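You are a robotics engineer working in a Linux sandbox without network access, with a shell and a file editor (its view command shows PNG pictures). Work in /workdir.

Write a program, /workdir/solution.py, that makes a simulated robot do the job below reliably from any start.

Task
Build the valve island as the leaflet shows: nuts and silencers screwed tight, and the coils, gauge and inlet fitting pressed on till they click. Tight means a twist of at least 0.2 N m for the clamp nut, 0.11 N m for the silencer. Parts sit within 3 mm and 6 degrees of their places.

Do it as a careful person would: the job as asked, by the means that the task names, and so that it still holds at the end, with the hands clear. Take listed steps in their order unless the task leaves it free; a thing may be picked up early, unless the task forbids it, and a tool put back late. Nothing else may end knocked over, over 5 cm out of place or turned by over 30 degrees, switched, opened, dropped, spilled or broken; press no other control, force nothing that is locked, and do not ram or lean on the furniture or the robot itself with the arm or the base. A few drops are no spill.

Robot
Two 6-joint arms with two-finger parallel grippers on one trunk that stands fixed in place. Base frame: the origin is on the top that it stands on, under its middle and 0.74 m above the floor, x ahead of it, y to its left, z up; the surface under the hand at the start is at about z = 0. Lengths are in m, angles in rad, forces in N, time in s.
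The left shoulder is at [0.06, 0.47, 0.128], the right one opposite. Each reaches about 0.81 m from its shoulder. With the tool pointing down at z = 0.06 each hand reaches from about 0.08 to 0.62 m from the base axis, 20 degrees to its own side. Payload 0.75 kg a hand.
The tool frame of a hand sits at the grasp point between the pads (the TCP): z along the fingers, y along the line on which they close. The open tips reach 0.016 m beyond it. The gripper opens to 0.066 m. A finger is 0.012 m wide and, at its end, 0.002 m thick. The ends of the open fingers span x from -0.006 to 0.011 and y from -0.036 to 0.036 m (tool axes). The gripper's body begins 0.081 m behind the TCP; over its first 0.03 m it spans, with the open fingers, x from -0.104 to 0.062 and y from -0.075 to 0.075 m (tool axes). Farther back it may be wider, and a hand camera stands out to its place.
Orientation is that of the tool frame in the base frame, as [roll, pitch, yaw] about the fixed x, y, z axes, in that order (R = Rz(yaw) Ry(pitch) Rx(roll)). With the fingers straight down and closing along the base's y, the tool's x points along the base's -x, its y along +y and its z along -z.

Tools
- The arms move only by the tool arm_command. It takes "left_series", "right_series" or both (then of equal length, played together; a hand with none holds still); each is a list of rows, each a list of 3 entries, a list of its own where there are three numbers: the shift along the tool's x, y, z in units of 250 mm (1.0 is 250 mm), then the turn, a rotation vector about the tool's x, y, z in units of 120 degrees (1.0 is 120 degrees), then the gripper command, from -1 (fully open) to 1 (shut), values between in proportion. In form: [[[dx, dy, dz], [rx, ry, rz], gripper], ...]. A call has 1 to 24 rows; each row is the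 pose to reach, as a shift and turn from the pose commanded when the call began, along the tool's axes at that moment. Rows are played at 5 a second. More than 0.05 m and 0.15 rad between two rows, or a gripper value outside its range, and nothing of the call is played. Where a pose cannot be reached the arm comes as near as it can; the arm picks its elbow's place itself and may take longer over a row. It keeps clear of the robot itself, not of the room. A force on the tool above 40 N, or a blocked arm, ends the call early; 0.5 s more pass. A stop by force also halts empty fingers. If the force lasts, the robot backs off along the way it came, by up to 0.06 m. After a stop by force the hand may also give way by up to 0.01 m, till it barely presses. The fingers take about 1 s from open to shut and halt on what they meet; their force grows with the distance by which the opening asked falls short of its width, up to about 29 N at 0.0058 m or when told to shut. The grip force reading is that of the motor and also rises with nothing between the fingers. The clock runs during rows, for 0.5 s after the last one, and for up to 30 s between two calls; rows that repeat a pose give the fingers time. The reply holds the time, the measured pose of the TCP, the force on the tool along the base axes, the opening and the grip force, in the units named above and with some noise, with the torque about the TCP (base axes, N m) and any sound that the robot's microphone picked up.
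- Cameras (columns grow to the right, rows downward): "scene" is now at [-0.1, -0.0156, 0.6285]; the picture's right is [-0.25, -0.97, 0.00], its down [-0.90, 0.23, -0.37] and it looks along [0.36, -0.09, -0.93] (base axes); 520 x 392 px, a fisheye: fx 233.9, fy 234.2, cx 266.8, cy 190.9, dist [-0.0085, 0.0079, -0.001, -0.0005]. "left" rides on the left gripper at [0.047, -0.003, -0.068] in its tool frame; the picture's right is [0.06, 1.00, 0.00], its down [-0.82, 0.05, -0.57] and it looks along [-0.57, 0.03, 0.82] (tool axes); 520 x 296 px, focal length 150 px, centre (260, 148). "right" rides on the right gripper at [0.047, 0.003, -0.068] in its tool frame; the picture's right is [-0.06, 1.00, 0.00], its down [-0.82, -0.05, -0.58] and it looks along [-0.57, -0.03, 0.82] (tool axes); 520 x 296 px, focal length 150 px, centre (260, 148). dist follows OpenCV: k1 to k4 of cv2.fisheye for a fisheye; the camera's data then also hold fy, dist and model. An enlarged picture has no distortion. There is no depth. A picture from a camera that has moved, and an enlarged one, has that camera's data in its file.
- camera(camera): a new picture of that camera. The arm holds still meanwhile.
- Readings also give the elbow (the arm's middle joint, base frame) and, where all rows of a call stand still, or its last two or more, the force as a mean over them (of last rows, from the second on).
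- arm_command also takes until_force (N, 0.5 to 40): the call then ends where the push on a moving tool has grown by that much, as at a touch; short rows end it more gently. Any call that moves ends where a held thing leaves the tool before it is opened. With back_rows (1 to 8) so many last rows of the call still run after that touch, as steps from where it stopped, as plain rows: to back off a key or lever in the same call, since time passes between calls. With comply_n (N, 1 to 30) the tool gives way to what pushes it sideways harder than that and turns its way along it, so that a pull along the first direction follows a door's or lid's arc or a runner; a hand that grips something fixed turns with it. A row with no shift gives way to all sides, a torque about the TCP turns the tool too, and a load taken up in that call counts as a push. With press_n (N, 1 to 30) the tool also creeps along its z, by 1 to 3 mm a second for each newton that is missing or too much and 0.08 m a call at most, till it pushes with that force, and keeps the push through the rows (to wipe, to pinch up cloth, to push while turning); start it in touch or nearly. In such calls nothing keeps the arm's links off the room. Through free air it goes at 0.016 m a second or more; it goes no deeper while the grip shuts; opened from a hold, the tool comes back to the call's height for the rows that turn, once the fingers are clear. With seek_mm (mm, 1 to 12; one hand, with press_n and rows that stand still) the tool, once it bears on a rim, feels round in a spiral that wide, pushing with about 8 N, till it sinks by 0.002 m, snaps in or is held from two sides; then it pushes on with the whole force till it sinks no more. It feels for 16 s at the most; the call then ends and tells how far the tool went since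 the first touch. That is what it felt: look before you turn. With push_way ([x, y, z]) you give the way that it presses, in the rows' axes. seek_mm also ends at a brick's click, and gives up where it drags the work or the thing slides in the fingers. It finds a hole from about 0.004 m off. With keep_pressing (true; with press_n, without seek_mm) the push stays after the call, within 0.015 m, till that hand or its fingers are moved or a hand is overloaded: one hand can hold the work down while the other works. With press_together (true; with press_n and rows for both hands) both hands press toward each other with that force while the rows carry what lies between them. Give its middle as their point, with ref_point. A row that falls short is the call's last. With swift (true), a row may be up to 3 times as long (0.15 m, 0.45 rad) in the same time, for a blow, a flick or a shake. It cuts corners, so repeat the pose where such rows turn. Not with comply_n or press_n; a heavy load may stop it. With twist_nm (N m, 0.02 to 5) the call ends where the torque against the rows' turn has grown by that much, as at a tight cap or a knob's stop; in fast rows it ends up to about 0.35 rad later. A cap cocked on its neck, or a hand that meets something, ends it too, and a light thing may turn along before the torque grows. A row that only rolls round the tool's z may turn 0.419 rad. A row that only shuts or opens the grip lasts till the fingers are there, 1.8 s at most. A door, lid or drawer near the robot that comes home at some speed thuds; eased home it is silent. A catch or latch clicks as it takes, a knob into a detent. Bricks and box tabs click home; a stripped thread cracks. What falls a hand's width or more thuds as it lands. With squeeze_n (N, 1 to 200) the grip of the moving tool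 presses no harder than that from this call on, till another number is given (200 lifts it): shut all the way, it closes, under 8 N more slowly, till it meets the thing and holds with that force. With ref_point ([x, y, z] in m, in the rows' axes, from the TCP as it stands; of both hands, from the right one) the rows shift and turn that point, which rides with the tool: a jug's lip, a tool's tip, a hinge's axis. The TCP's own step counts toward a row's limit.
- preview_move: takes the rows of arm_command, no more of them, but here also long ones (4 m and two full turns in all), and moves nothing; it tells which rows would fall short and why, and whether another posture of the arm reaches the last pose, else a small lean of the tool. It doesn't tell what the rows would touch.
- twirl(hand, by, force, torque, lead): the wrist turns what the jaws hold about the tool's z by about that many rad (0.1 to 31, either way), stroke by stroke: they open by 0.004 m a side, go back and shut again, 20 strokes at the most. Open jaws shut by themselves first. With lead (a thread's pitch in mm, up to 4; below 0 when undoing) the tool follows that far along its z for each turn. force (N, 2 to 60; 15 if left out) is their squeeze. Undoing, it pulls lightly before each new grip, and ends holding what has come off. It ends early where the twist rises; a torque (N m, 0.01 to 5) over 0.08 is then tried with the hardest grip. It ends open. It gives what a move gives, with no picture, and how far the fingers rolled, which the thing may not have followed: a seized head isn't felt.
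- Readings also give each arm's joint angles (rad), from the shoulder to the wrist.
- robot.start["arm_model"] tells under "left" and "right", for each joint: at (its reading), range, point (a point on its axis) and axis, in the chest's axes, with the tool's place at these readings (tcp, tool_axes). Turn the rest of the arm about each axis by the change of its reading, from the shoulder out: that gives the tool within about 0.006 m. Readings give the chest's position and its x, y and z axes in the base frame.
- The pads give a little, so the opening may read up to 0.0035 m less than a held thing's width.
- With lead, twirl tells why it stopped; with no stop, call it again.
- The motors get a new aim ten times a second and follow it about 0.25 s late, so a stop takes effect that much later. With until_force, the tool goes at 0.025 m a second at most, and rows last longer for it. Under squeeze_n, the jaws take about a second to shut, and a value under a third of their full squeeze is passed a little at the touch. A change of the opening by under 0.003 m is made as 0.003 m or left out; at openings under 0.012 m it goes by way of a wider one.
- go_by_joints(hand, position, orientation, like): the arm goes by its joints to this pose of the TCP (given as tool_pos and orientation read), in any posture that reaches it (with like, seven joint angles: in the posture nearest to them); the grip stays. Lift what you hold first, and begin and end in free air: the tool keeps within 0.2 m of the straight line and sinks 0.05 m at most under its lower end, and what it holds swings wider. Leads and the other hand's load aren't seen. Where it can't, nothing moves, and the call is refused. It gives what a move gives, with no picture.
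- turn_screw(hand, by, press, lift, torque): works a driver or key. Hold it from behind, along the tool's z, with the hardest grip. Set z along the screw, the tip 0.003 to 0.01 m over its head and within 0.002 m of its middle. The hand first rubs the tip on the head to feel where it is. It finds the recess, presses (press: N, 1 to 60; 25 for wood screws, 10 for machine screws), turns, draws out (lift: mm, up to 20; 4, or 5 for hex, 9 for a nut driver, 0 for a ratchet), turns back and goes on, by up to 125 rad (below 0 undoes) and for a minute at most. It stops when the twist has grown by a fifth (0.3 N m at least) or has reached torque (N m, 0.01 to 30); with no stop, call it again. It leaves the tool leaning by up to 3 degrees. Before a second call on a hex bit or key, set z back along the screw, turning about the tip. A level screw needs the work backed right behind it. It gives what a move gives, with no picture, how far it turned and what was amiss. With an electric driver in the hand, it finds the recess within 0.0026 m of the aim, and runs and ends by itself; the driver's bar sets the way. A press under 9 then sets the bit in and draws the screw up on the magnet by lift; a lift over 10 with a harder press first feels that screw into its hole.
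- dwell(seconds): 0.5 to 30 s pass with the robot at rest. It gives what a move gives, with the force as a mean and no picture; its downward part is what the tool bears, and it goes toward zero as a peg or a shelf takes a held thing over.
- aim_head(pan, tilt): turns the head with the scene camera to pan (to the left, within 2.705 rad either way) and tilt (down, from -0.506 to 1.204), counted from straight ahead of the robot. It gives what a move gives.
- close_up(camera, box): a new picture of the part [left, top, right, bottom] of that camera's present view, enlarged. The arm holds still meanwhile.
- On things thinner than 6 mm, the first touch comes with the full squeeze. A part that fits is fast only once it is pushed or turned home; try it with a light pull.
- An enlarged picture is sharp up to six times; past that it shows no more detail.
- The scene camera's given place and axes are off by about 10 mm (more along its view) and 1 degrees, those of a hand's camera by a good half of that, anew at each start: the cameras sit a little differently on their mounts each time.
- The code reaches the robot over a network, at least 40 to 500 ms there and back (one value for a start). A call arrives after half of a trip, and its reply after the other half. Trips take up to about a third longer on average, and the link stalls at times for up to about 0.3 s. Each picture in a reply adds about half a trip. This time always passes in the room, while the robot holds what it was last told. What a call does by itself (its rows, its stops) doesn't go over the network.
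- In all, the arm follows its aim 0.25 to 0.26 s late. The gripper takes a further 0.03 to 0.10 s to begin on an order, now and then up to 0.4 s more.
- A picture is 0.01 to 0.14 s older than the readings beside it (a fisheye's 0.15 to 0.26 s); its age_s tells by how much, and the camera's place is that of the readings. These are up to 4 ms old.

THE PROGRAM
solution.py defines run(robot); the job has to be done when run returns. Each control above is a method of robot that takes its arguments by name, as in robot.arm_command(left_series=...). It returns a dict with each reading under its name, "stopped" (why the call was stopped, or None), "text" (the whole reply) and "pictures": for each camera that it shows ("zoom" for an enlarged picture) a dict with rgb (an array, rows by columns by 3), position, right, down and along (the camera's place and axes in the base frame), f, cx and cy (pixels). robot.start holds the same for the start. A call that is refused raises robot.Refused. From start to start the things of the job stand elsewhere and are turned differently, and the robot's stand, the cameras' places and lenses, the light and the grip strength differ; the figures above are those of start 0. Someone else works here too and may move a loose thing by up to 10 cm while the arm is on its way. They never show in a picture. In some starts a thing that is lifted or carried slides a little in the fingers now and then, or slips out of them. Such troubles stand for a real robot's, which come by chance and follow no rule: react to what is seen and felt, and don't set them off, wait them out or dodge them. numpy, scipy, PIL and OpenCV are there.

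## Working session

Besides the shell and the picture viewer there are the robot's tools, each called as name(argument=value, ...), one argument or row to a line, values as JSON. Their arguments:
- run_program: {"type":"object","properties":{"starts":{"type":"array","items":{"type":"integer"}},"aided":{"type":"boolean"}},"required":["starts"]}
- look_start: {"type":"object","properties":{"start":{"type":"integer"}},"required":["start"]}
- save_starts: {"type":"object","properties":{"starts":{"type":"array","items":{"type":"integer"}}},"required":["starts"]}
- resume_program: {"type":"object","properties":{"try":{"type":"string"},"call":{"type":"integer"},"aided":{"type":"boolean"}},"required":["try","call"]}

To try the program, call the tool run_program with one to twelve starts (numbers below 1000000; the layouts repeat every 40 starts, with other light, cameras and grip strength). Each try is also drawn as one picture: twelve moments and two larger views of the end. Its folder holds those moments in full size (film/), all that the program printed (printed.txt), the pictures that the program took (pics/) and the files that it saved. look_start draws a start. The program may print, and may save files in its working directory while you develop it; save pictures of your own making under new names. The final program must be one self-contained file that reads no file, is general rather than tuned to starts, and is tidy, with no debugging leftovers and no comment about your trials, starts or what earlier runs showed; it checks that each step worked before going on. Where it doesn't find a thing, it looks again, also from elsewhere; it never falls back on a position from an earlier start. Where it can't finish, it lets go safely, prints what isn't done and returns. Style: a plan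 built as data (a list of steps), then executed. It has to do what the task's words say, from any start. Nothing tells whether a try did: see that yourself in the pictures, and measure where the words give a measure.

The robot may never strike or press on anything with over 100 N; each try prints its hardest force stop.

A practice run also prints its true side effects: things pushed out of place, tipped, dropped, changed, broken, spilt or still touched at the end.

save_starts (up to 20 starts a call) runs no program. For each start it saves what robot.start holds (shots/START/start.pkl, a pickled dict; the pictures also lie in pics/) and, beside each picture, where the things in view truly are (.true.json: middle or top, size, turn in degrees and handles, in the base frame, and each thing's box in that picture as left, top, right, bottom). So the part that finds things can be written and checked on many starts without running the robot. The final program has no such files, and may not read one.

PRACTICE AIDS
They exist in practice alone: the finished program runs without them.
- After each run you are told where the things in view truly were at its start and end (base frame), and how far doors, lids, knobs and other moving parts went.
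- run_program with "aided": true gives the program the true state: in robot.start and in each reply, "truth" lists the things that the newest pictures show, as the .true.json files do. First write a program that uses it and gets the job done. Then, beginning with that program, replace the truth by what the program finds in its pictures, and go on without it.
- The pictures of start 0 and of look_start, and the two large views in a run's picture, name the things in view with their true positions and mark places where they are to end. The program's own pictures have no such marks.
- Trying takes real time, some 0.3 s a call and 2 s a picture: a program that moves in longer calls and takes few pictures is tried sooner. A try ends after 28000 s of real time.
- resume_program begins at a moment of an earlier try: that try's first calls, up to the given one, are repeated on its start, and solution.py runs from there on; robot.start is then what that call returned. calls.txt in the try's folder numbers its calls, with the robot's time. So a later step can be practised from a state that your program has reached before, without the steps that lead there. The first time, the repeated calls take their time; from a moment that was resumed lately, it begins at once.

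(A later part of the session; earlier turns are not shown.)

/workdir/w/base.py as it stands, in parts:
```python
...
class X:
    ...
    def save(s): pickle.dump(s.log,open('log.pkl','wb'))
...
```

```bash
cd /workdir && wc -l src/* && head -c 6000 runs/010_start1/printed.txt; ls runs/010_start1/dbg | head -40
```

```text
  126 src/10_geometry.py
  220 src/20_shapes.py
  142 src/30_parts.py
  329 src/40_vision.py
  212 src/50_bench.py
  262 src/60_arm.py
    1 src/70_planning.py
  104 src/80_worker.py
   23 src/95_dev.py
 1419 total
[14 13s] calibrated [ 0.82  0.19 -0.07 -2.68 -3.28 -2.15  0.   -0.    0.07 -0.8   2.47  0.32 -0.23  0.04 -0.38] [ 0. -0.  0.  0. -0. -0.  0. -0.  0. -0. -0. -0.  0. -0. -0.] [260.73 -54.19  30.02  -0.    -0.   -91.4 ] rms 0.35
[16 17s] calibrated [-0.09 -0.03  0.43 -2.89 -3.45 -3.53 -0.42 -0.2  -0.24 -0.92  2.38  0.68 -0.46  0.02 -0.45] [ 0.  0.  0. -0. -0.  0.  0. -0.  0.  0.  0. -0.  0. -0. -0.] [253.03 -55.81  30.03  -0.    -0.   -90.95] rms 0.42
[18 23s] calibrated [ 1.11 -0.31  0.83 -3.24 -3.31 -3.33 -0.51 -0.15 -0.28 -1.1   2.51  0.66 -0.29  0.31 -0.37] [ 0. -0.  0.  0. -0.  0.  0. -0. -0.  0.  0. -0.  0. -0. -0.] [261.77 -50.01  30.04   0.     0.   -89.95] rms 4.88
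[21 30s] calibrated [ 1.52 -0.8   1.38 -3.08 -3.6  -4.09 -1.48  0.26 -0.74 -1.25  2.79  0.84 -0.18  0.25 -0.41] [-0. -0.  0.  0. -0. -0.  0.  0.  0.  0. -0. -0. -0.  0. -0.] [267.07 -47.08  30.06   0.     0.   -88.78] rms 6.02
[24 40s] calibrated [ 2.21 -0.92  1.21 -3.11 -3.42 -4.    0.    0.22 -0.52 -0.93  2.98  0.63 -0.16  0.17 -0.41] [ 0.  0.  0. -0. -0.  0. -0. -0. -0. -0.  0.  0.  0.  0.  0.] [272.62 -44.84  30.06   0.     0.   -88.17] rms 5.87
[26 46s] calibrated [ 2.45 -0.33  0.1  -3.34 -2.66 -4.42  0.15 -0.16  0.21 -1.1   3.07  0.51 -0.12  0.12 -0.43] [ 0. -0.  0.  0. -0.  0.  0.  0.  0. -0.  0.  0. -0. -0.  0.] [274.79 -45.7   30.04   0.     0.   -87.6 ] rms 5.83
[29 56s] calibrated [ 1.34 -0.54  0.35 -3.57 -2.58 -4.35  0.3  -0.16  0.11 -1.15  3.07  0.52 -0.11  0.14 -0.43] [-0.96 -0.11 -0.22  0.47 -0.5  -1.64 -0.   -0.    0.11 -3.47  5.11  4.21 -0.09  0.72 -0.28] [262.68 -48.78  30.21   0.     0.   -88.78] rms 5.6
[31 60s] calibrated [-0.12  0.1  -0.59 -3.4  -2.46 -4.4   0.03 -0.24  0.48 -1.13  3.06  0.53 -0.14  0.13 -0.43] [-1.8  -2.21  3.48  2.67 -1.71 -1.36  0.02  0.31 -1.38 -2.8   4.81  4.45 -0.14  0.41 -0.27] [251.83 -57.08  30.05  -0.    -0.   -90.18] rms 5.3
[33 66s] calibrated [ 0.03 -0.45  0.27 -3.4  -2.78 -4.34  0.23 -0.23  0.17 -1.15  3.08  0.52 -0.11  0.15 -0.43] [-1.22 -2.29  3.42  1.92 -2.22 -0.67 -0.31  1.99 -0.77 -2.91  5.64  4.3   0.28  0.42 -0.32] [252.29 -54.39  30.13  -0.    -0.   -90.1 ] rms 5.58
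[36 74s] calibrated [-0.13 -0.98  1.11 -3.42 -3.08 -4.33  0.46 -0.2  -0.13 -1.18  3.11  0.51 -0.08  0.16 -0.43] [-0.99 -2.55  3.05  2.49 -1.99 -0.47 -1.84  7.54 -2.21 -2.81  5.39  4.3   0.28  0.19 -0.37] [249.97 -52.72  30.2   -0.    -0.   -90.25] rms 5.91
[39 84s] calibrated [ 0.14 -0.89  0.96 -3.42 -3.03 -4.39  0.42 -0.21 -0.08 -1.16  3.11  0.51 -0.09  0.16 -0.43] [-1.07 -2.16  1.91  2.33 -0.99 -0.88 -0.6   9.35 -1.06 -3.17  5.58  4.38  0.29  0.12 -0.37] [252.55 -52.21  30.18   0.     0.   -89.94] rms 6.22
[41 90s] calibrated [ 0.21 -1.67  2.2  -3.42 -3.46 -4.31  0.77 -0.13 -0.52 -1.21  3.15  0.5  -0.04  0.19 -0.42] [-0.59 -1.29  0.44  2.17 -0.08 -0.26 -0.85  3.    0.05 -2.96  5.82  4.51  0.41  0.27 -0.35] [251.87 -48.57  30.19   0.     0.   -89.94] rms 6.7
[42 95s] [('blue valve', 0.86), ('blue valve', 0.86), ('seal plate', 0.83), ('seal plate', 0.82), ('seal plate', 0.81), ('seal plate', 0.81), ('clamp bar', 0.75), ('clamp nut', 0.83), ('red valve', 0.77), ('gauge', 0.76), ('clamp nut', 0.78), ('coil', 0.74), ('coil', 0.73), ('coil', 0.71), ('silver valve', 0.68), ('coil', 0.65), ('silencer', 0.57), ('silencer', 0.52)]
[42 95s] real 72.98
[45 115s] settle [-0.7   0.09 -1.25  0.07 -0.11  0.2 ] 1 [ 0.1  -0.1  -0.59 -1.5   1.21  3.81]
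[52 126s] settle [-0.97 -0.24 -1.03 -0.25 -0.37  0.15] 3 [ 0.14 -0.35  0.07  5.27 -3.94 -3.2 ]
[54 129s] [{'name': 'clamp nut', 'centre': [0.365, -0.001, 0.008], 'size': [0.026, 0.026, 0.015], 'yaw': 85.0, 'tilt': 0, 'foot_top_z': [0.0, 0.015]}, {'name': 'clamp nut', 'centre': [0.143, 0.044, 0.008], 'size': [0.026, 0.026, 0.015], 'yaw': 115.0, 'tilt': 0, 'foot_top_z': [0.0, 0.015]}]
[61 139s] settle [ 1.18  1.15  0.56 -0.32  0.34  0.05] 5 [-0.7  -1.1  -0.89 -1.4   8.7  -1.09]
[69 151s] settle [ 0.78 -0.2   1.8  -0.13 -0.1   0.3 ] 4 [-0.21 -0.02  0.95  1.44 -1.6  -1.85]
[78 163s] settle [-0.63  0.76 -1.03 -0.19  0.14  0.36] 5 [ 0.71 -0.22  0.86 -0.04 -4.06 -3.5 ]
[84 174s] settle [ 1.27  0.72 -0.37  0.03  0.16 -0.16] 1 [-0.21  0.31  0.97 -0.64  0.21 -2.65]
[89 186s] settle [ 0.18  0.11  0.17  0.   -0.04  0.22] 0 [-0.19 -0.08  0.17  0.59 -0.52  3.86]
[98 202s] settle [-1.3  -0.17 -1.66  0.03 -0.04  0.06] 5 [  1.3    0.64   2.63   2.97 -10.26  -3.68]
[105 212s] settle [-0.44 -0.67  2.18  0.18 -0.05 -0.14] 3 [-0.18 -0.18  0.15 -3.34  0.06 -3.2 ]
[107 214s] []
[114 225s] settle [ 0.72  0.19  1.97 -0.06  1.09  0.  ] 5 [-0.85  0.18 -0.26  0.5   6.8   1.33]
[118 232s]    > arm_command {} right hand out of reach, approached as far as the arm can: row 4 (row 4: the arm would meet the robot's body; short by 0.006 m and 0.0 rad)
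[119 233s]    > arm_command {} right hand out of reach, approached as far as the arm can: row 2 (row 2: the arm would meet the robot's body; short by 0.004 m and 0.0 rad)
[120 234s]    > arm_command {} right hand out of reach, approached as far as the arm can: row 2 (row 2: the arm would meet the robot's body; short by 0.004 m and 0.0 rad)
[121 235s]    > arm_command {} right hand out of reach, approached as far as the arm can: row 1 (row 1: the arm would meet the robot's body; short by 0.003 m and 0.0 rad)
[123 237s] settle [ 0.77 -0.29 -5.63  0.46  0.01  0.08] 5 [ 0.66 -0.92 -4.64 -2.93 -9.63  1.57]
[133 253s] settle [-1.84  0.83 -5.85 -0.22 -0.42 -0.5 ] 5 [  1.46  -1.03  -3.94  -3.28 -14.65  -1.48]
[143 270s] settle [ 0.05 -0.   -5.92  0.06 -0.31 -0.17] 5 [  0.46  -0.61  -4.25  -2.91 -11.6   -3.86]
[152 286s] settle [ 5.45  1.48 -7.24 -0.16 -0.28 -0.6 ] 5 [  3.72  -1.25  -3.06  -7.69 -24.73   1.8 ]
[154 288s] [{'name': 'silencer', 'centre': [0.204, -0.519, 0.009], 'size': [0.022, 0.019, 0.047], 'yaw': 178.0, 'tilt': 91, 'foot_top_z': [-0.001, 0.019]}]
[161 299s] settle [ -7.07  -3.71 -12.08   0.33  -0.89   0.37] 5 [-1.46 -0.54 -5.18  2.82 -5.37 -0.43]
[170 314s] settle [ -0.46   6.08 -24.6   -2.06   0.14   0.33] 5 [ -3.07  -2.03 -10.65  -3.99   2.75  0014_000_fingers.jpg
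0014_001_island.jpg
0016_002_fingers.jpg
0016_003_island.jpg
0018_004_fingers.jpg
0018_005_island.jpg
0021_006_fingers.jpg
0021_007_island.jpg
0024_008_fingers.jpg
0024_009_island.jpg
0026_010_fingers.jpg
0026_011_island.jpg
0029_012_fingers.jpg
0029_013_island.jpg
0031_014_fingers.jpg
0031_015_island.jpg
0033_016_fingers.jpg
0033_017_island.jpg
0036_018_fingers.jpg
0036_019_island.jpg
0039_020_fingers.jpg
0039_021_island.jpg
0041_022_fingers.jpg
0041_023_island.jpg
0042_024_survey.jpg
```

```bash
cd /workdir && cat > w/sh.py <<'EOF'
import sys,glob,re,os
from PIL import Image
# sh.py RUNPREFIX cols scale regex [from to]
run=sorted(glob.glob(f'/workdir/runs/{sys.argv[1]}*'))[0]; cols=int(sys.argv[2]); sc=float(sys.argv[3])
fs=[f for f in sorted(glob.glob(run+'/dbg/*.jpg')) if re.search(sys.argv[4],os.path.basename(f)) and (len(sys.argv)<6 or int(sys.argv[5])<=int(os.path.basename(f)[:4])<=int(sys.argv[6]))][:24]
if os.path.exists('/workdir/w/c.png'): os.remove('/workdir/w/c.png')
ims=[Image.open(f) for f in fs]; ims=[i.resize((int(i.width*sc),int(i.height*sc)),Image.LANCZOS) for i in ims]
w=max(i.width for i in ims); h=max(i.height for i in ims); W=Image.new('RGB',(w*cols,h*((len(ims)+cols-1)//cols)))
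for k,i in enumerate(ims): W.paste(i,((k%cols)*w,(k//cols)*h))
W.save('/workdir/w/c.png'); print(len(ims))
EOF
python3 w/sh.py 010 3 1 island
```

```text
12
```

View /workdir/w/c.png

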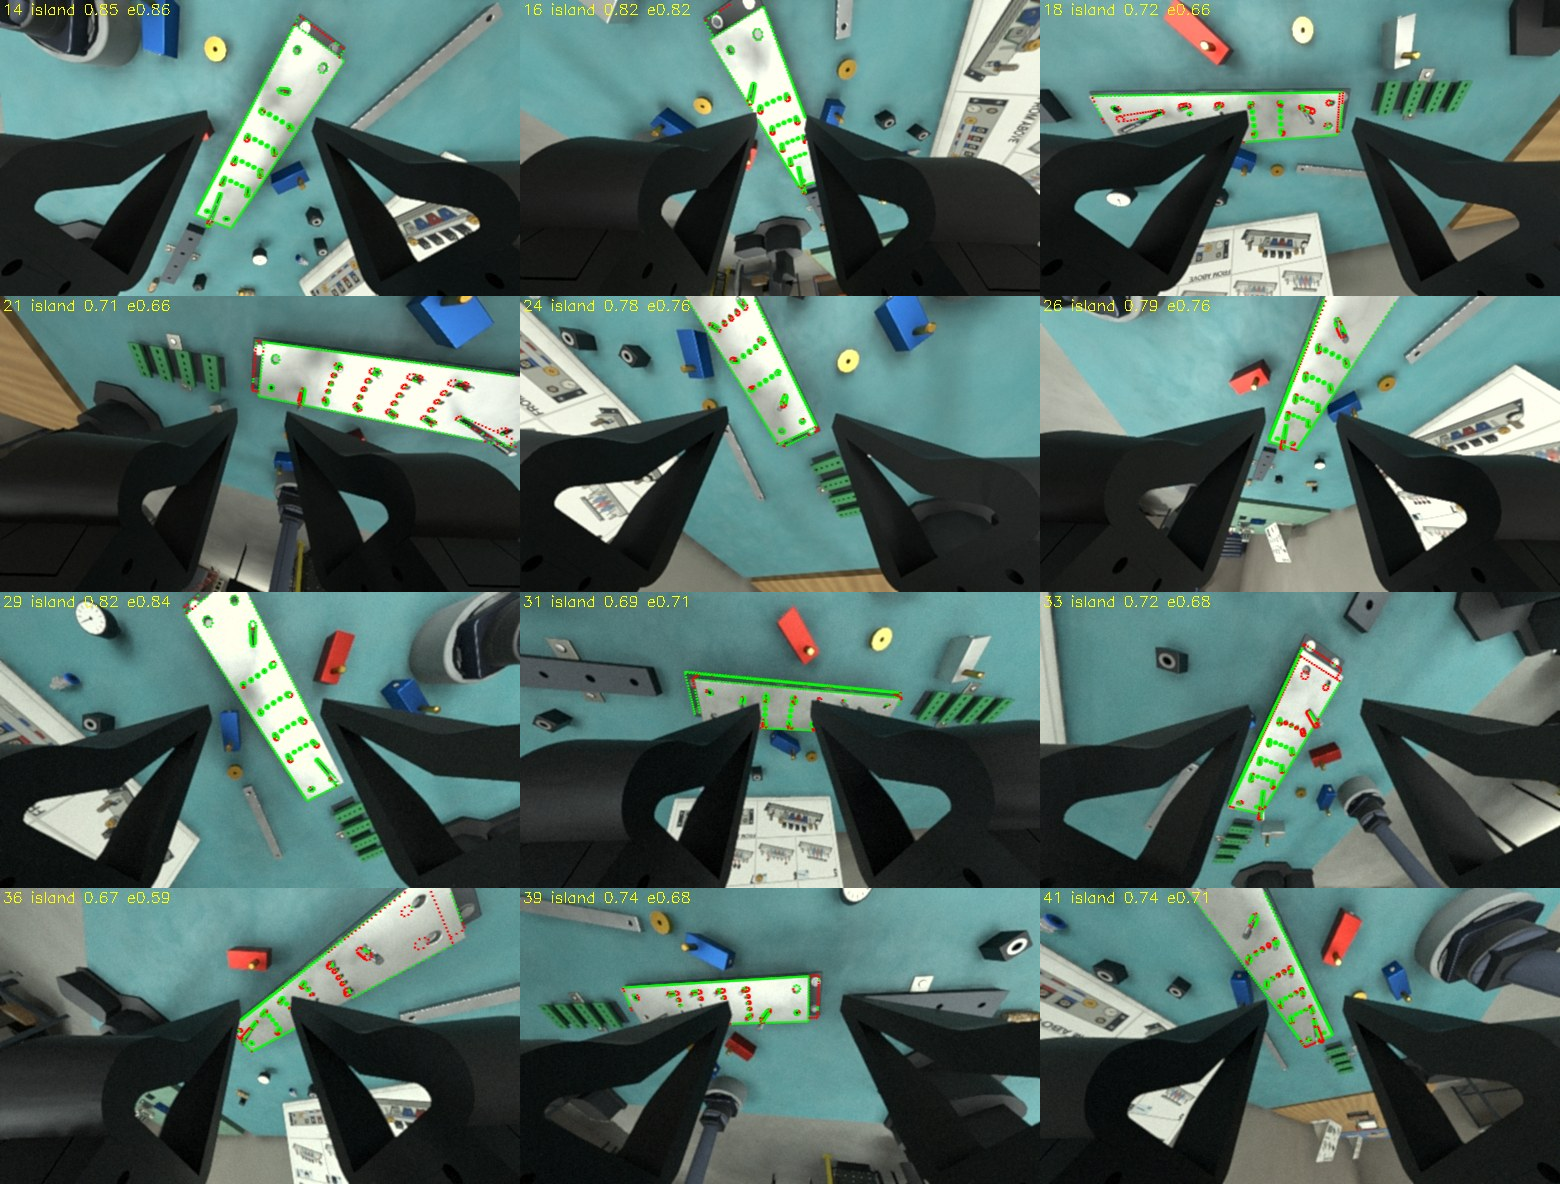

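```bash
cd /workdir && wc -l src/*.py && cat build.sh && cat src/10_geometry.py src/20_shapes.py
```

```text
  126 src/10_geometry.py
  220 src/20_shapes.py
  142 src/30_parts.py
  329 src/40_vision.py
  212 src/50_bench.py
  262 src/60_arm.py
    1 src/70_planning.py
  104 src/80_worker.py
   23 src/95_dev.py
 1419 total
#!/bin/bash
# build.sh final | dev [extra files]
cd /workdir
if [ "$1" = final ]; then cat src/[1-8]*.py src/90*.py | grep -v '#dev$' > solution.py; else shift; cat src/[1-9]*.py "$@" > solution.py; fi
python3 -m py_compile solution.py && wc -l solution.py
"""Builds the valve island with two arms, guided by the head camera and the hand cameras."""
import itertools
from dataclasses import dataclass, field

import cv2
import numpy as np
from scipy.optimize import least_squares
from scipy.spatial import ConvexHull
from scipy.spatial.transform import Rotation

MM = 1e-3
DEG = np.pi / 180
EX, EY, EZ = np.eye(3)


# ---------------------------------------------------------------- rigid motions

def rot(vector):
    return cv2.Rodrigues(np.asarray(vector, float))[0]


def rotvec(R):
    return Rotation.from_matrix(R[:3, :3]).as_rotvec()


def pose(R=None, p=(0, 0, 0)):
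    T = np.eye(4)
    T[:3, 3] = p
    if R is not None:
        T[:3, :3] = R
    return T


def shift(x=0.0, y=0.0, z=0.0):
    return pose(None, (x, y, z))


def spin(angle, axis=EZ):
    return pose(rot(axis * angle))


def inv(T):
    return pose(T[:3, :3].T, -T[:3, :3].T @ T[:3, 3])


def apply(T, points):
    return np.asarray(points) @ T[:3, :3].T + T[:3, 3]


def twist(x):
    return pose(rot(x[3:]), x[:3])


def untwist(T):
    return np.r_[T[:3, 3], rotvec(T)]


def unit(v):
    return v / (np.linalg.norm(v, axis=-1, keepdims=True) + 1e-12)


def norm(v):
    return float(np.linalg.norm(v))


def wrap(angle, period=2 * np.pi):
    return (angle + period / 2) % period - period / 2


def gap(A, B):
    """Distance and angle between two poses."""
    return norm(A[:3, 3] - B[:3, 3]), norm(rotvec(A[:3, :3].T @ B[:3, :3]))


def swing(a, b):
    """The smallest rotation that takes direction a to direction b."""
    axis = np.cross(a, b)
    return rot(unit(axis) * np.arctan2(norm(axis), np.dot(a, b)))


def pointing_down(yaw, lean=0.0):
    """Tool axes with the fingers down, leaning forward along the yaw by the given angle."""
    return rot(EZ * yaw) @ rot(-EY * lean) @ np.diag([-1.0, 1.0, -1.0])


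# ---------------------------------------------------------------- arm kinematics

UPPER, ELBOW_SET, FORE, HAND = 0.30594, 0.1974, 0.3, 0.1997
JOINT_LOW = np.array([-3.054, -1.815, 0.035, -3.054, -1.833, -3.054])
JOINT_HIGH = np.array([3.054, 1.222, 3.107, 3.054, 2.199, 3.054])
TOOL_AXES = np.array([[0.0, 0, 1], [0, 1, 0], [-1, 0, 0]])


def forward(shoulder, q, full=False):
    """Tool pose for joint angles; with full also the Jacobian, the elbow and the wrist."""
    R1 = rot(EZ * q[0])
    R3 = R1 @ rot(EY * (q[1] + q[2] - np.pi / 2))
    R4 = R3 @ rot(EX * q[3])
    R5 = R4 @ rot(EY * q[4])
    elbow = shoulder + R1 @ [UPPER * np.sin(q[1] + ELBOW_SET), 0, UPPER * np.cos(q[1] + ELBOW_SET)]
    wrist = elbow + FORE * R3[:, 0]
    T = pose(R5 @ rot(EX * q[5]) @ TOOL_AXES, wrist + HAND * R5[:, 0])
    if not full:
        return T
    axes = np.array([EZ, R1[:, 1], R1[:, 1], R3[:, 0], R4[:, 1], R5[:, 0]])
    levers = T[:3, 3] - np.array([shoulder, shoulder, elbow, wrist, wrist, wrist])
    return T, np.vstack([np.cross(axes, levers).T, axes.T]), elbow, wrist


def inverse(shoulder, T):
    """Elbow-up joint angles for one tool pose or a stack of them; NaN where out of reach."""
    T = np.asarray(T)
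    w = T[..., :3, 3] - HAND * T[..., :3, 2] - shoulder
    q1, r, h = np.arctan2(w[..., 1], w[..., 0]), np.hypot(w[..., 0], w[..., 1]), w[..., 2]
    d = np.hypot(r, h)
    with np.errstate(invalid="ignore"):
        lean = np.arctan2(r, h) - np.arccos((UPPER ** 2 + d ** 2 - FORE ** 2) / (2 * UPPER * d))
    pitch = np.arctan2(UPPER * np.cos(lean) - h, r - UPPER * np.sin(lean))
    c1, s1, c, s = np.cos(q1), np.sin(q1), np.cos(pitch), np.sin(pitch)
    R3t = np.stack([np.stack([c1 * c, s1 * c, -s], -1), np.stack([-s1, c1, 0 * c1], -1),
                    np.stack([c1 * s, s1 * s, c], -1)], -2)
    W = R3t @ T[..., :3, :3] @ TOOL_AXES.T
    q2 = lean - ELBOW_SET
    return np.stack([q1, q2, pitch + np.pi / 2 - q2, np.arctan2(W[..., 1, 0], -W[..., 2, 0]),
                     np.arccos(np.clip(W[..., 0, 0], -1, 1)), np.arctan2(W[..., 0, 1], W[..., 0, 2])], -1)


# ---------------------------------------------------------------- shapes

BLUE, RED, BRASS, SINTER, GREEN, BLACK, STEEL = range(7)
FACES = 14


def circle(n, start=0.0):
    a = start + np.arange(n) * 2 * np.pi / n
    return np.c_[np.cos(a), np.sin(a), np.zeros(n)]


def table_of(*columns):
    """Rows made of the first array and further vectors or numbers, repeated as needed."""
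    n = len(columns[0])
    return np.hstack([np.broadcast_to(c, (n, np.shape(c)[-1] if np.ndim(c) else 1)) for c in columns])


class Shape:
    """A body of convex pieces, described in millimetres and kept in metres.

    edge:  point, direction, the two face normals, weight, paint
    rod:   point on the axis of a round piece, axis, radius, taper, weight, paint
    skin:  point, normal, area, paint
    solid: the half-spaces of each piece
    """

    def __init__(self, step=2.0):
        self.step = step
        self.edge, self.rod, self.skin = np.zeros((0, 14)), np.zeros((0, 10)), np.zeros((0, 8))
        self.solid = np.zeros((0, FACES, 4))

    def spread(self, length, least=1):
        n = max(least, int(length / self.step + 0.44))
        return (np.arange(n)[:, None] + 0.5) / n

    def add_edge(self, points, direction, a, b, length, paint):
        rows = table_of(points * MM, direction, a, b, length / len(points), paint)
        self.edge = np.vstack([self.edge, rows])

    def add_skin(self, points, normal, area, paint):
        if len(points):
            self.skin = np.vstack([self.skin, table_of(points * MM, normal, area / len(points), paint)])

    def add_solid(self, normals, offsets):
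        planes = np.c_[normals, np.asarray(offsets) * MM]
        self.solid = np.concatenate([self.solid, planes[None, np.arange(FACES) % len(planes)]])

    def line(self, a, b, na, nb, paint):
        a, b = np.asarray(a, float), np.asarray(b, float)
        self.add_edge(a + (b - a) * self.spread(norm(b - a), 2), unit(b - a), na, nb, norm(b - a), paint)
        return self

    def lids(self, corners, normals, offsets, z0, z1, paint):
        low, size = corners.min(0), np.ptp(corners, axis=0)
        x, y = np.meshgrid(low[0] + size[0] * self.spread(size[0], 2), low[1] + size[1] * self.spread(size[1], 2))
        grid = np.c_[x.ravel(), y.ravel(), np.zeros(x.size)]
        inside = (grid @ normals.T <= offsets).all(1)
        for z, up in ((z0, -EZ), (z1, EZ)):
            self.add_skin(grid[inside] + EZ * z, up, size[0] * size[1] * inside.mean(), paint)

    def prism(self, corners, z0, z1, paint):
        sides = np.roll(corners, -1, 0) - corners
        normals = unit(np.cross(sides, EZ))
        offsets = (normals * corners).sum(1)
        for i, (a, side, n) in enumerate(zip(corners, sides, normals)):
            self.line(a + EZ * z1, a + side + EZ * z1, n, EZ, paint)
            self.line(a + EZ * z0, a + side + EZ * z0, n, -EZ, paint)
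            self.line(a + EZ * z0, a + EZ * z1, n, normals[i - 1], paint)
            wall = (a + side * self.spread(norm(side)))[:, None] + EZ * (z0 + (z1 - z0) * self.spread(z1 - z0))
            self.add_skin(wall.reshape(-1, 3), n, norm(side) * (z1 - z0), paint)
        self.lids(corners, normals, offsets, z0, z1, paint)
        self.add_solid(np.vstack([normals, EZ, -EZ]), np.r_[offsets, z1, -z0])
        return self

    def box(self, size, z0, z1, paint, at=(0, 0)):
        corners = np.array([[-1, -1], [1, -1], [1, 1], [-1, 1]]) * size / 2 + at
        return self.prism(np.c_[corners, np.zeros(4)], z0, z1, paint)

    def polygon(self, sides, radius, z0, z1, paint):
        return self.prism(circle(sides) * radius, z0, z1, paint)

    def ring(self, centre, radius, up, paint, rim=False):
        out = circle(len(self.spread(2 * np.pi * radius, 8)))
        self.add_edge(centre + out * radius, np.cross(EZ, out), up, out if rim else up, 2 * np.pi * radius, paint)

    def round(self, radius, z0, z1, paint, at=(0, 0), tip=None, rims=(True, True)):
        """A cylinder or, with the radius of its tip, a cone."""
        tip = radius if tip is None else tip
        centre, t = np.array([*at, 0.0]), self.spread(z1 - z0)
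        for shown, z, r, up in zip(rims, (z0, z1), (radius, tip), (-EZ, EZ)):
            if shown:
                self.ring(centre + EZ * z, r, up, paint, rim=True)
        spine, radii = centre + EZ * (z0 + (z1 - z0) * t), radius + (tip - radius) * t
        rows = table_of(spine * MM, EZ, radii * MM, (tip - radius) / (z1 - z0), (z1 - z0) / len(t), paint)
        self.rod = np.vstack([self.rod, rows])
        out = circle(len(self.spread(2 * np.pi * radius, 6)))
        wall = (spine[:, None] + radii[:, None] * out).reshape(-1, 3)
        self.add_skin(wall, np.tile(out, (len(t), 1)), np.pi * (radius + tip) * (z1 - z0), paint)
        out = circle(12)
        offsets = out @ centre + 0.96 * min(radius, tip)
        self.lids(centre + out * min(radius, tip), out, offsets, z0, z1, paint)
        self.add_solid(np.vstack([out, EZ, -EZ]), np.r_[offsets, z1, -z0])
        return self

    def disc(self, radius, z, paint, at=(0, 0), up=EZ):
        """A round mark or hole in a flat face."""
        centre = np.array([*at, z], float)
        self.ring(centre, radius, up, paint)
        self.skin[(np.linalg.norm(self.skin[:, :3] / MM - centre, axis=1) < radius) & (self.skin[:, 3:6] @ up > 0.9), 7] = paint
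        return self

    def hull(self, corners):
        """A piece that only hides and collides."""
        planes = np.unique(ConvexHull(corners).equations.round(5), axis=0)
        self.add_solid(planes[:, :3], -planes[:, 3])
        return self

    @staticmethod
    def union(members):
        """One shape made of (shape, pose) pairs."""
        whole = Shape()
        for name, vectors in (("edge", 4), ("rod", 2), ("skin", 2)):
            blocks = [getattr(whole, name)]
            for shape, T in members:
                rows = getattr(shape, name).copy()
                for k in range(0, 3 * vectors, 3):
                    rows[:, k:k + 3] = rows[:, k:k + 3] @ T[:3, :3].T
                rows[:, :3] += T[:3, 3]
                blocks.append(rows)
            setattr(whole, name, np.vstack(blocks))
        whole.solid = np.concatenate([whole.solid] + [moved_solids(shape.solid, T) for shape, T in members])
        return whole

    @property
    def cloud(self):
        return np.vstack([self.edge[:, :3], self.skin[:, :3]])

    def outline(self, eye):
        """Edges that face the eye: point, direction, outward direction (zero inside the outline), weight, paint."""
        e = self.edge
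        sight = unit(eye - e[:, :3])
        a, b = (sight * e[:, 6:9]).sum(1), (sight * e[:, 9:12]).sum(1)
        fold = 1 - (e[:, 6:9] * e[:, 9:12]).sum(1)
        border = np.minimum(a, b) < 0.06
        weight = e[:, 12] * np.where(border | (fold < 1e-3), 1, 0.6 * fold)
        rows = np.c_[e[:, :6], (e[:, 6:9] + e[:, 9:12]) * (border & (fold > 1e-3))[:, None], weight, e[:, 13]]
        blocks = [rows[np.maximum(a, b) > 0.06]]
        r = self.rod
        height = ((eye - r[:, :3]) * r[:, 3:6]).sum(1, keepdims=True)
        across = eye - r[:, :3] - height * r[:, 3:6]
        cos = (r[:, 6:7] + r[:, 7:8] * height) / (np.linalg.norm(across, axis=1, keepdims=True) + 1e-9)
        across = unit(across)
        for side in (-1, 1):
            out = cos * across + side * np.sqrt(np.clip(1 - cos ** 2, 0, 1)) * np.cross(r[:, 3:6], across)
            rows = np.c_[r[:, :3] + out * r[:, 6:7], unit(r[:, 3:6] + out * r[:, 7:8]), out, r[:, 8:]]
            blocks.append(rows[np.abs(cos[:, 0]) < 0.7])
        return np.vstack(blocks)

    def surface(self, eye):
        """Skin that faces the eye: point, apparent area, paint."""
        facing = (unit(eye - self.skin[:, :3]) * self.skin[:, 3:6]).sum(1)
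        return np.c_[self.skin[:, :3], self.skin[:, 6] * facing, self.skin[:, 7]][facing > 0.15]


def moved_solids(solids, T):
    normals = solids[..., :3] @ T[:3, :3].T
    return np.concatenate([normals, (solids[..., 3] + normals @ T[:3, 3])[..., None]], -1)


def hidden(solids, eye, points, grow=-0.15 * MM):
    """Which points have one of the solids between them and the eye."""
    if not len(solids) or not len(points):
        return np.zeros(len(points), bool)
    normals = solids[..., :3].transpose(1, 0, 2).astype(np.float32)
    room = (solids[..., 3].T + grow - normals @ eye).astype(np.float32)[..., None]
    rate = normals @ (points - eye).T.astype(np.float32)
    t = room / np.where(rate == 0, 1e-12, rate)
    return (np.where(rate < 0, t, 0).max(0).clip(0) < np.where(rate >= 0, t, 1).min(0).clip(None, 1)).any(0)


def distance_to(solids, points):
    """How far each point is outside the nearest solid (at least); negative inside."""
    return (solids[..., :3] @ points.T - solids[..., 3:]).max(1).min(0)


def mirrored(corners):
    return [np.array(corners, float) * (1, side, 1) for side in (-1, 1)]


def cuboid(xs, ys, zs):
    return np.array(list(itertools.product(xs, ys, zs)), float)


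FINGER = np.array([(-1.5, 0, 15.6), (9, 0, 15.6), (-1.5, 2.3, 15.6), (9, 2.3, 15.6), (-25, 6, -50), (31, 6, -50),
                   (-14, 29, -50), (22, 29, -50), (-25, 6, -80), (31, 6, -80), (-14, 29, -80), (22, 29, -80)])
PALM = [cuboid((-25, 28), (-76, 76), (-104, -78)), cuboid((-35, 35), (-35, 35), (-230, -100)),
        cuboid((25, 64), (-12, 12), (-95, -70)), cuboid((-104, -30), (-24, 24), (-145, -100))]
FINGER_SHAPES = [Shape().hull(corners) for corners in mirrored(FINGER)]
PALM_SOLIDS = np.concatenate([Shape().hull(corners).solid for corners in PALM])


def finger_solids(opening):
    return np.concatenate([moved_solids(f.solid, shift(y=side * opening / 2)) for f, side in zip(FINGER_SHAPES, (-1, 1))])


def hand_corners(opening):
    return np.vstack(mirrored(FINGER + EY * opening / 2 / MM) + PALM) * MM


def finger_edges(opening):
    """The three edges of each fingertip that its own camera sees well."""
    shape, n = Shape(1.5), unit(EX - EZ)
    for side in (-1, 1):
        y, flip = opening / 2 / MM, np.array([1, side, 1])
        for a, b in (((8.6, y, 15.3), (-1, y, 15.3)), ((-1, y, 15.3), (-21.2, y + 5.6, -40)),
                     ((8.6, y + 2.1, 15.3), (15.8, y + 17.2, -20))):
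            shape.line(a * flip, b * flip, n, n, BLACK)
    return shape
```

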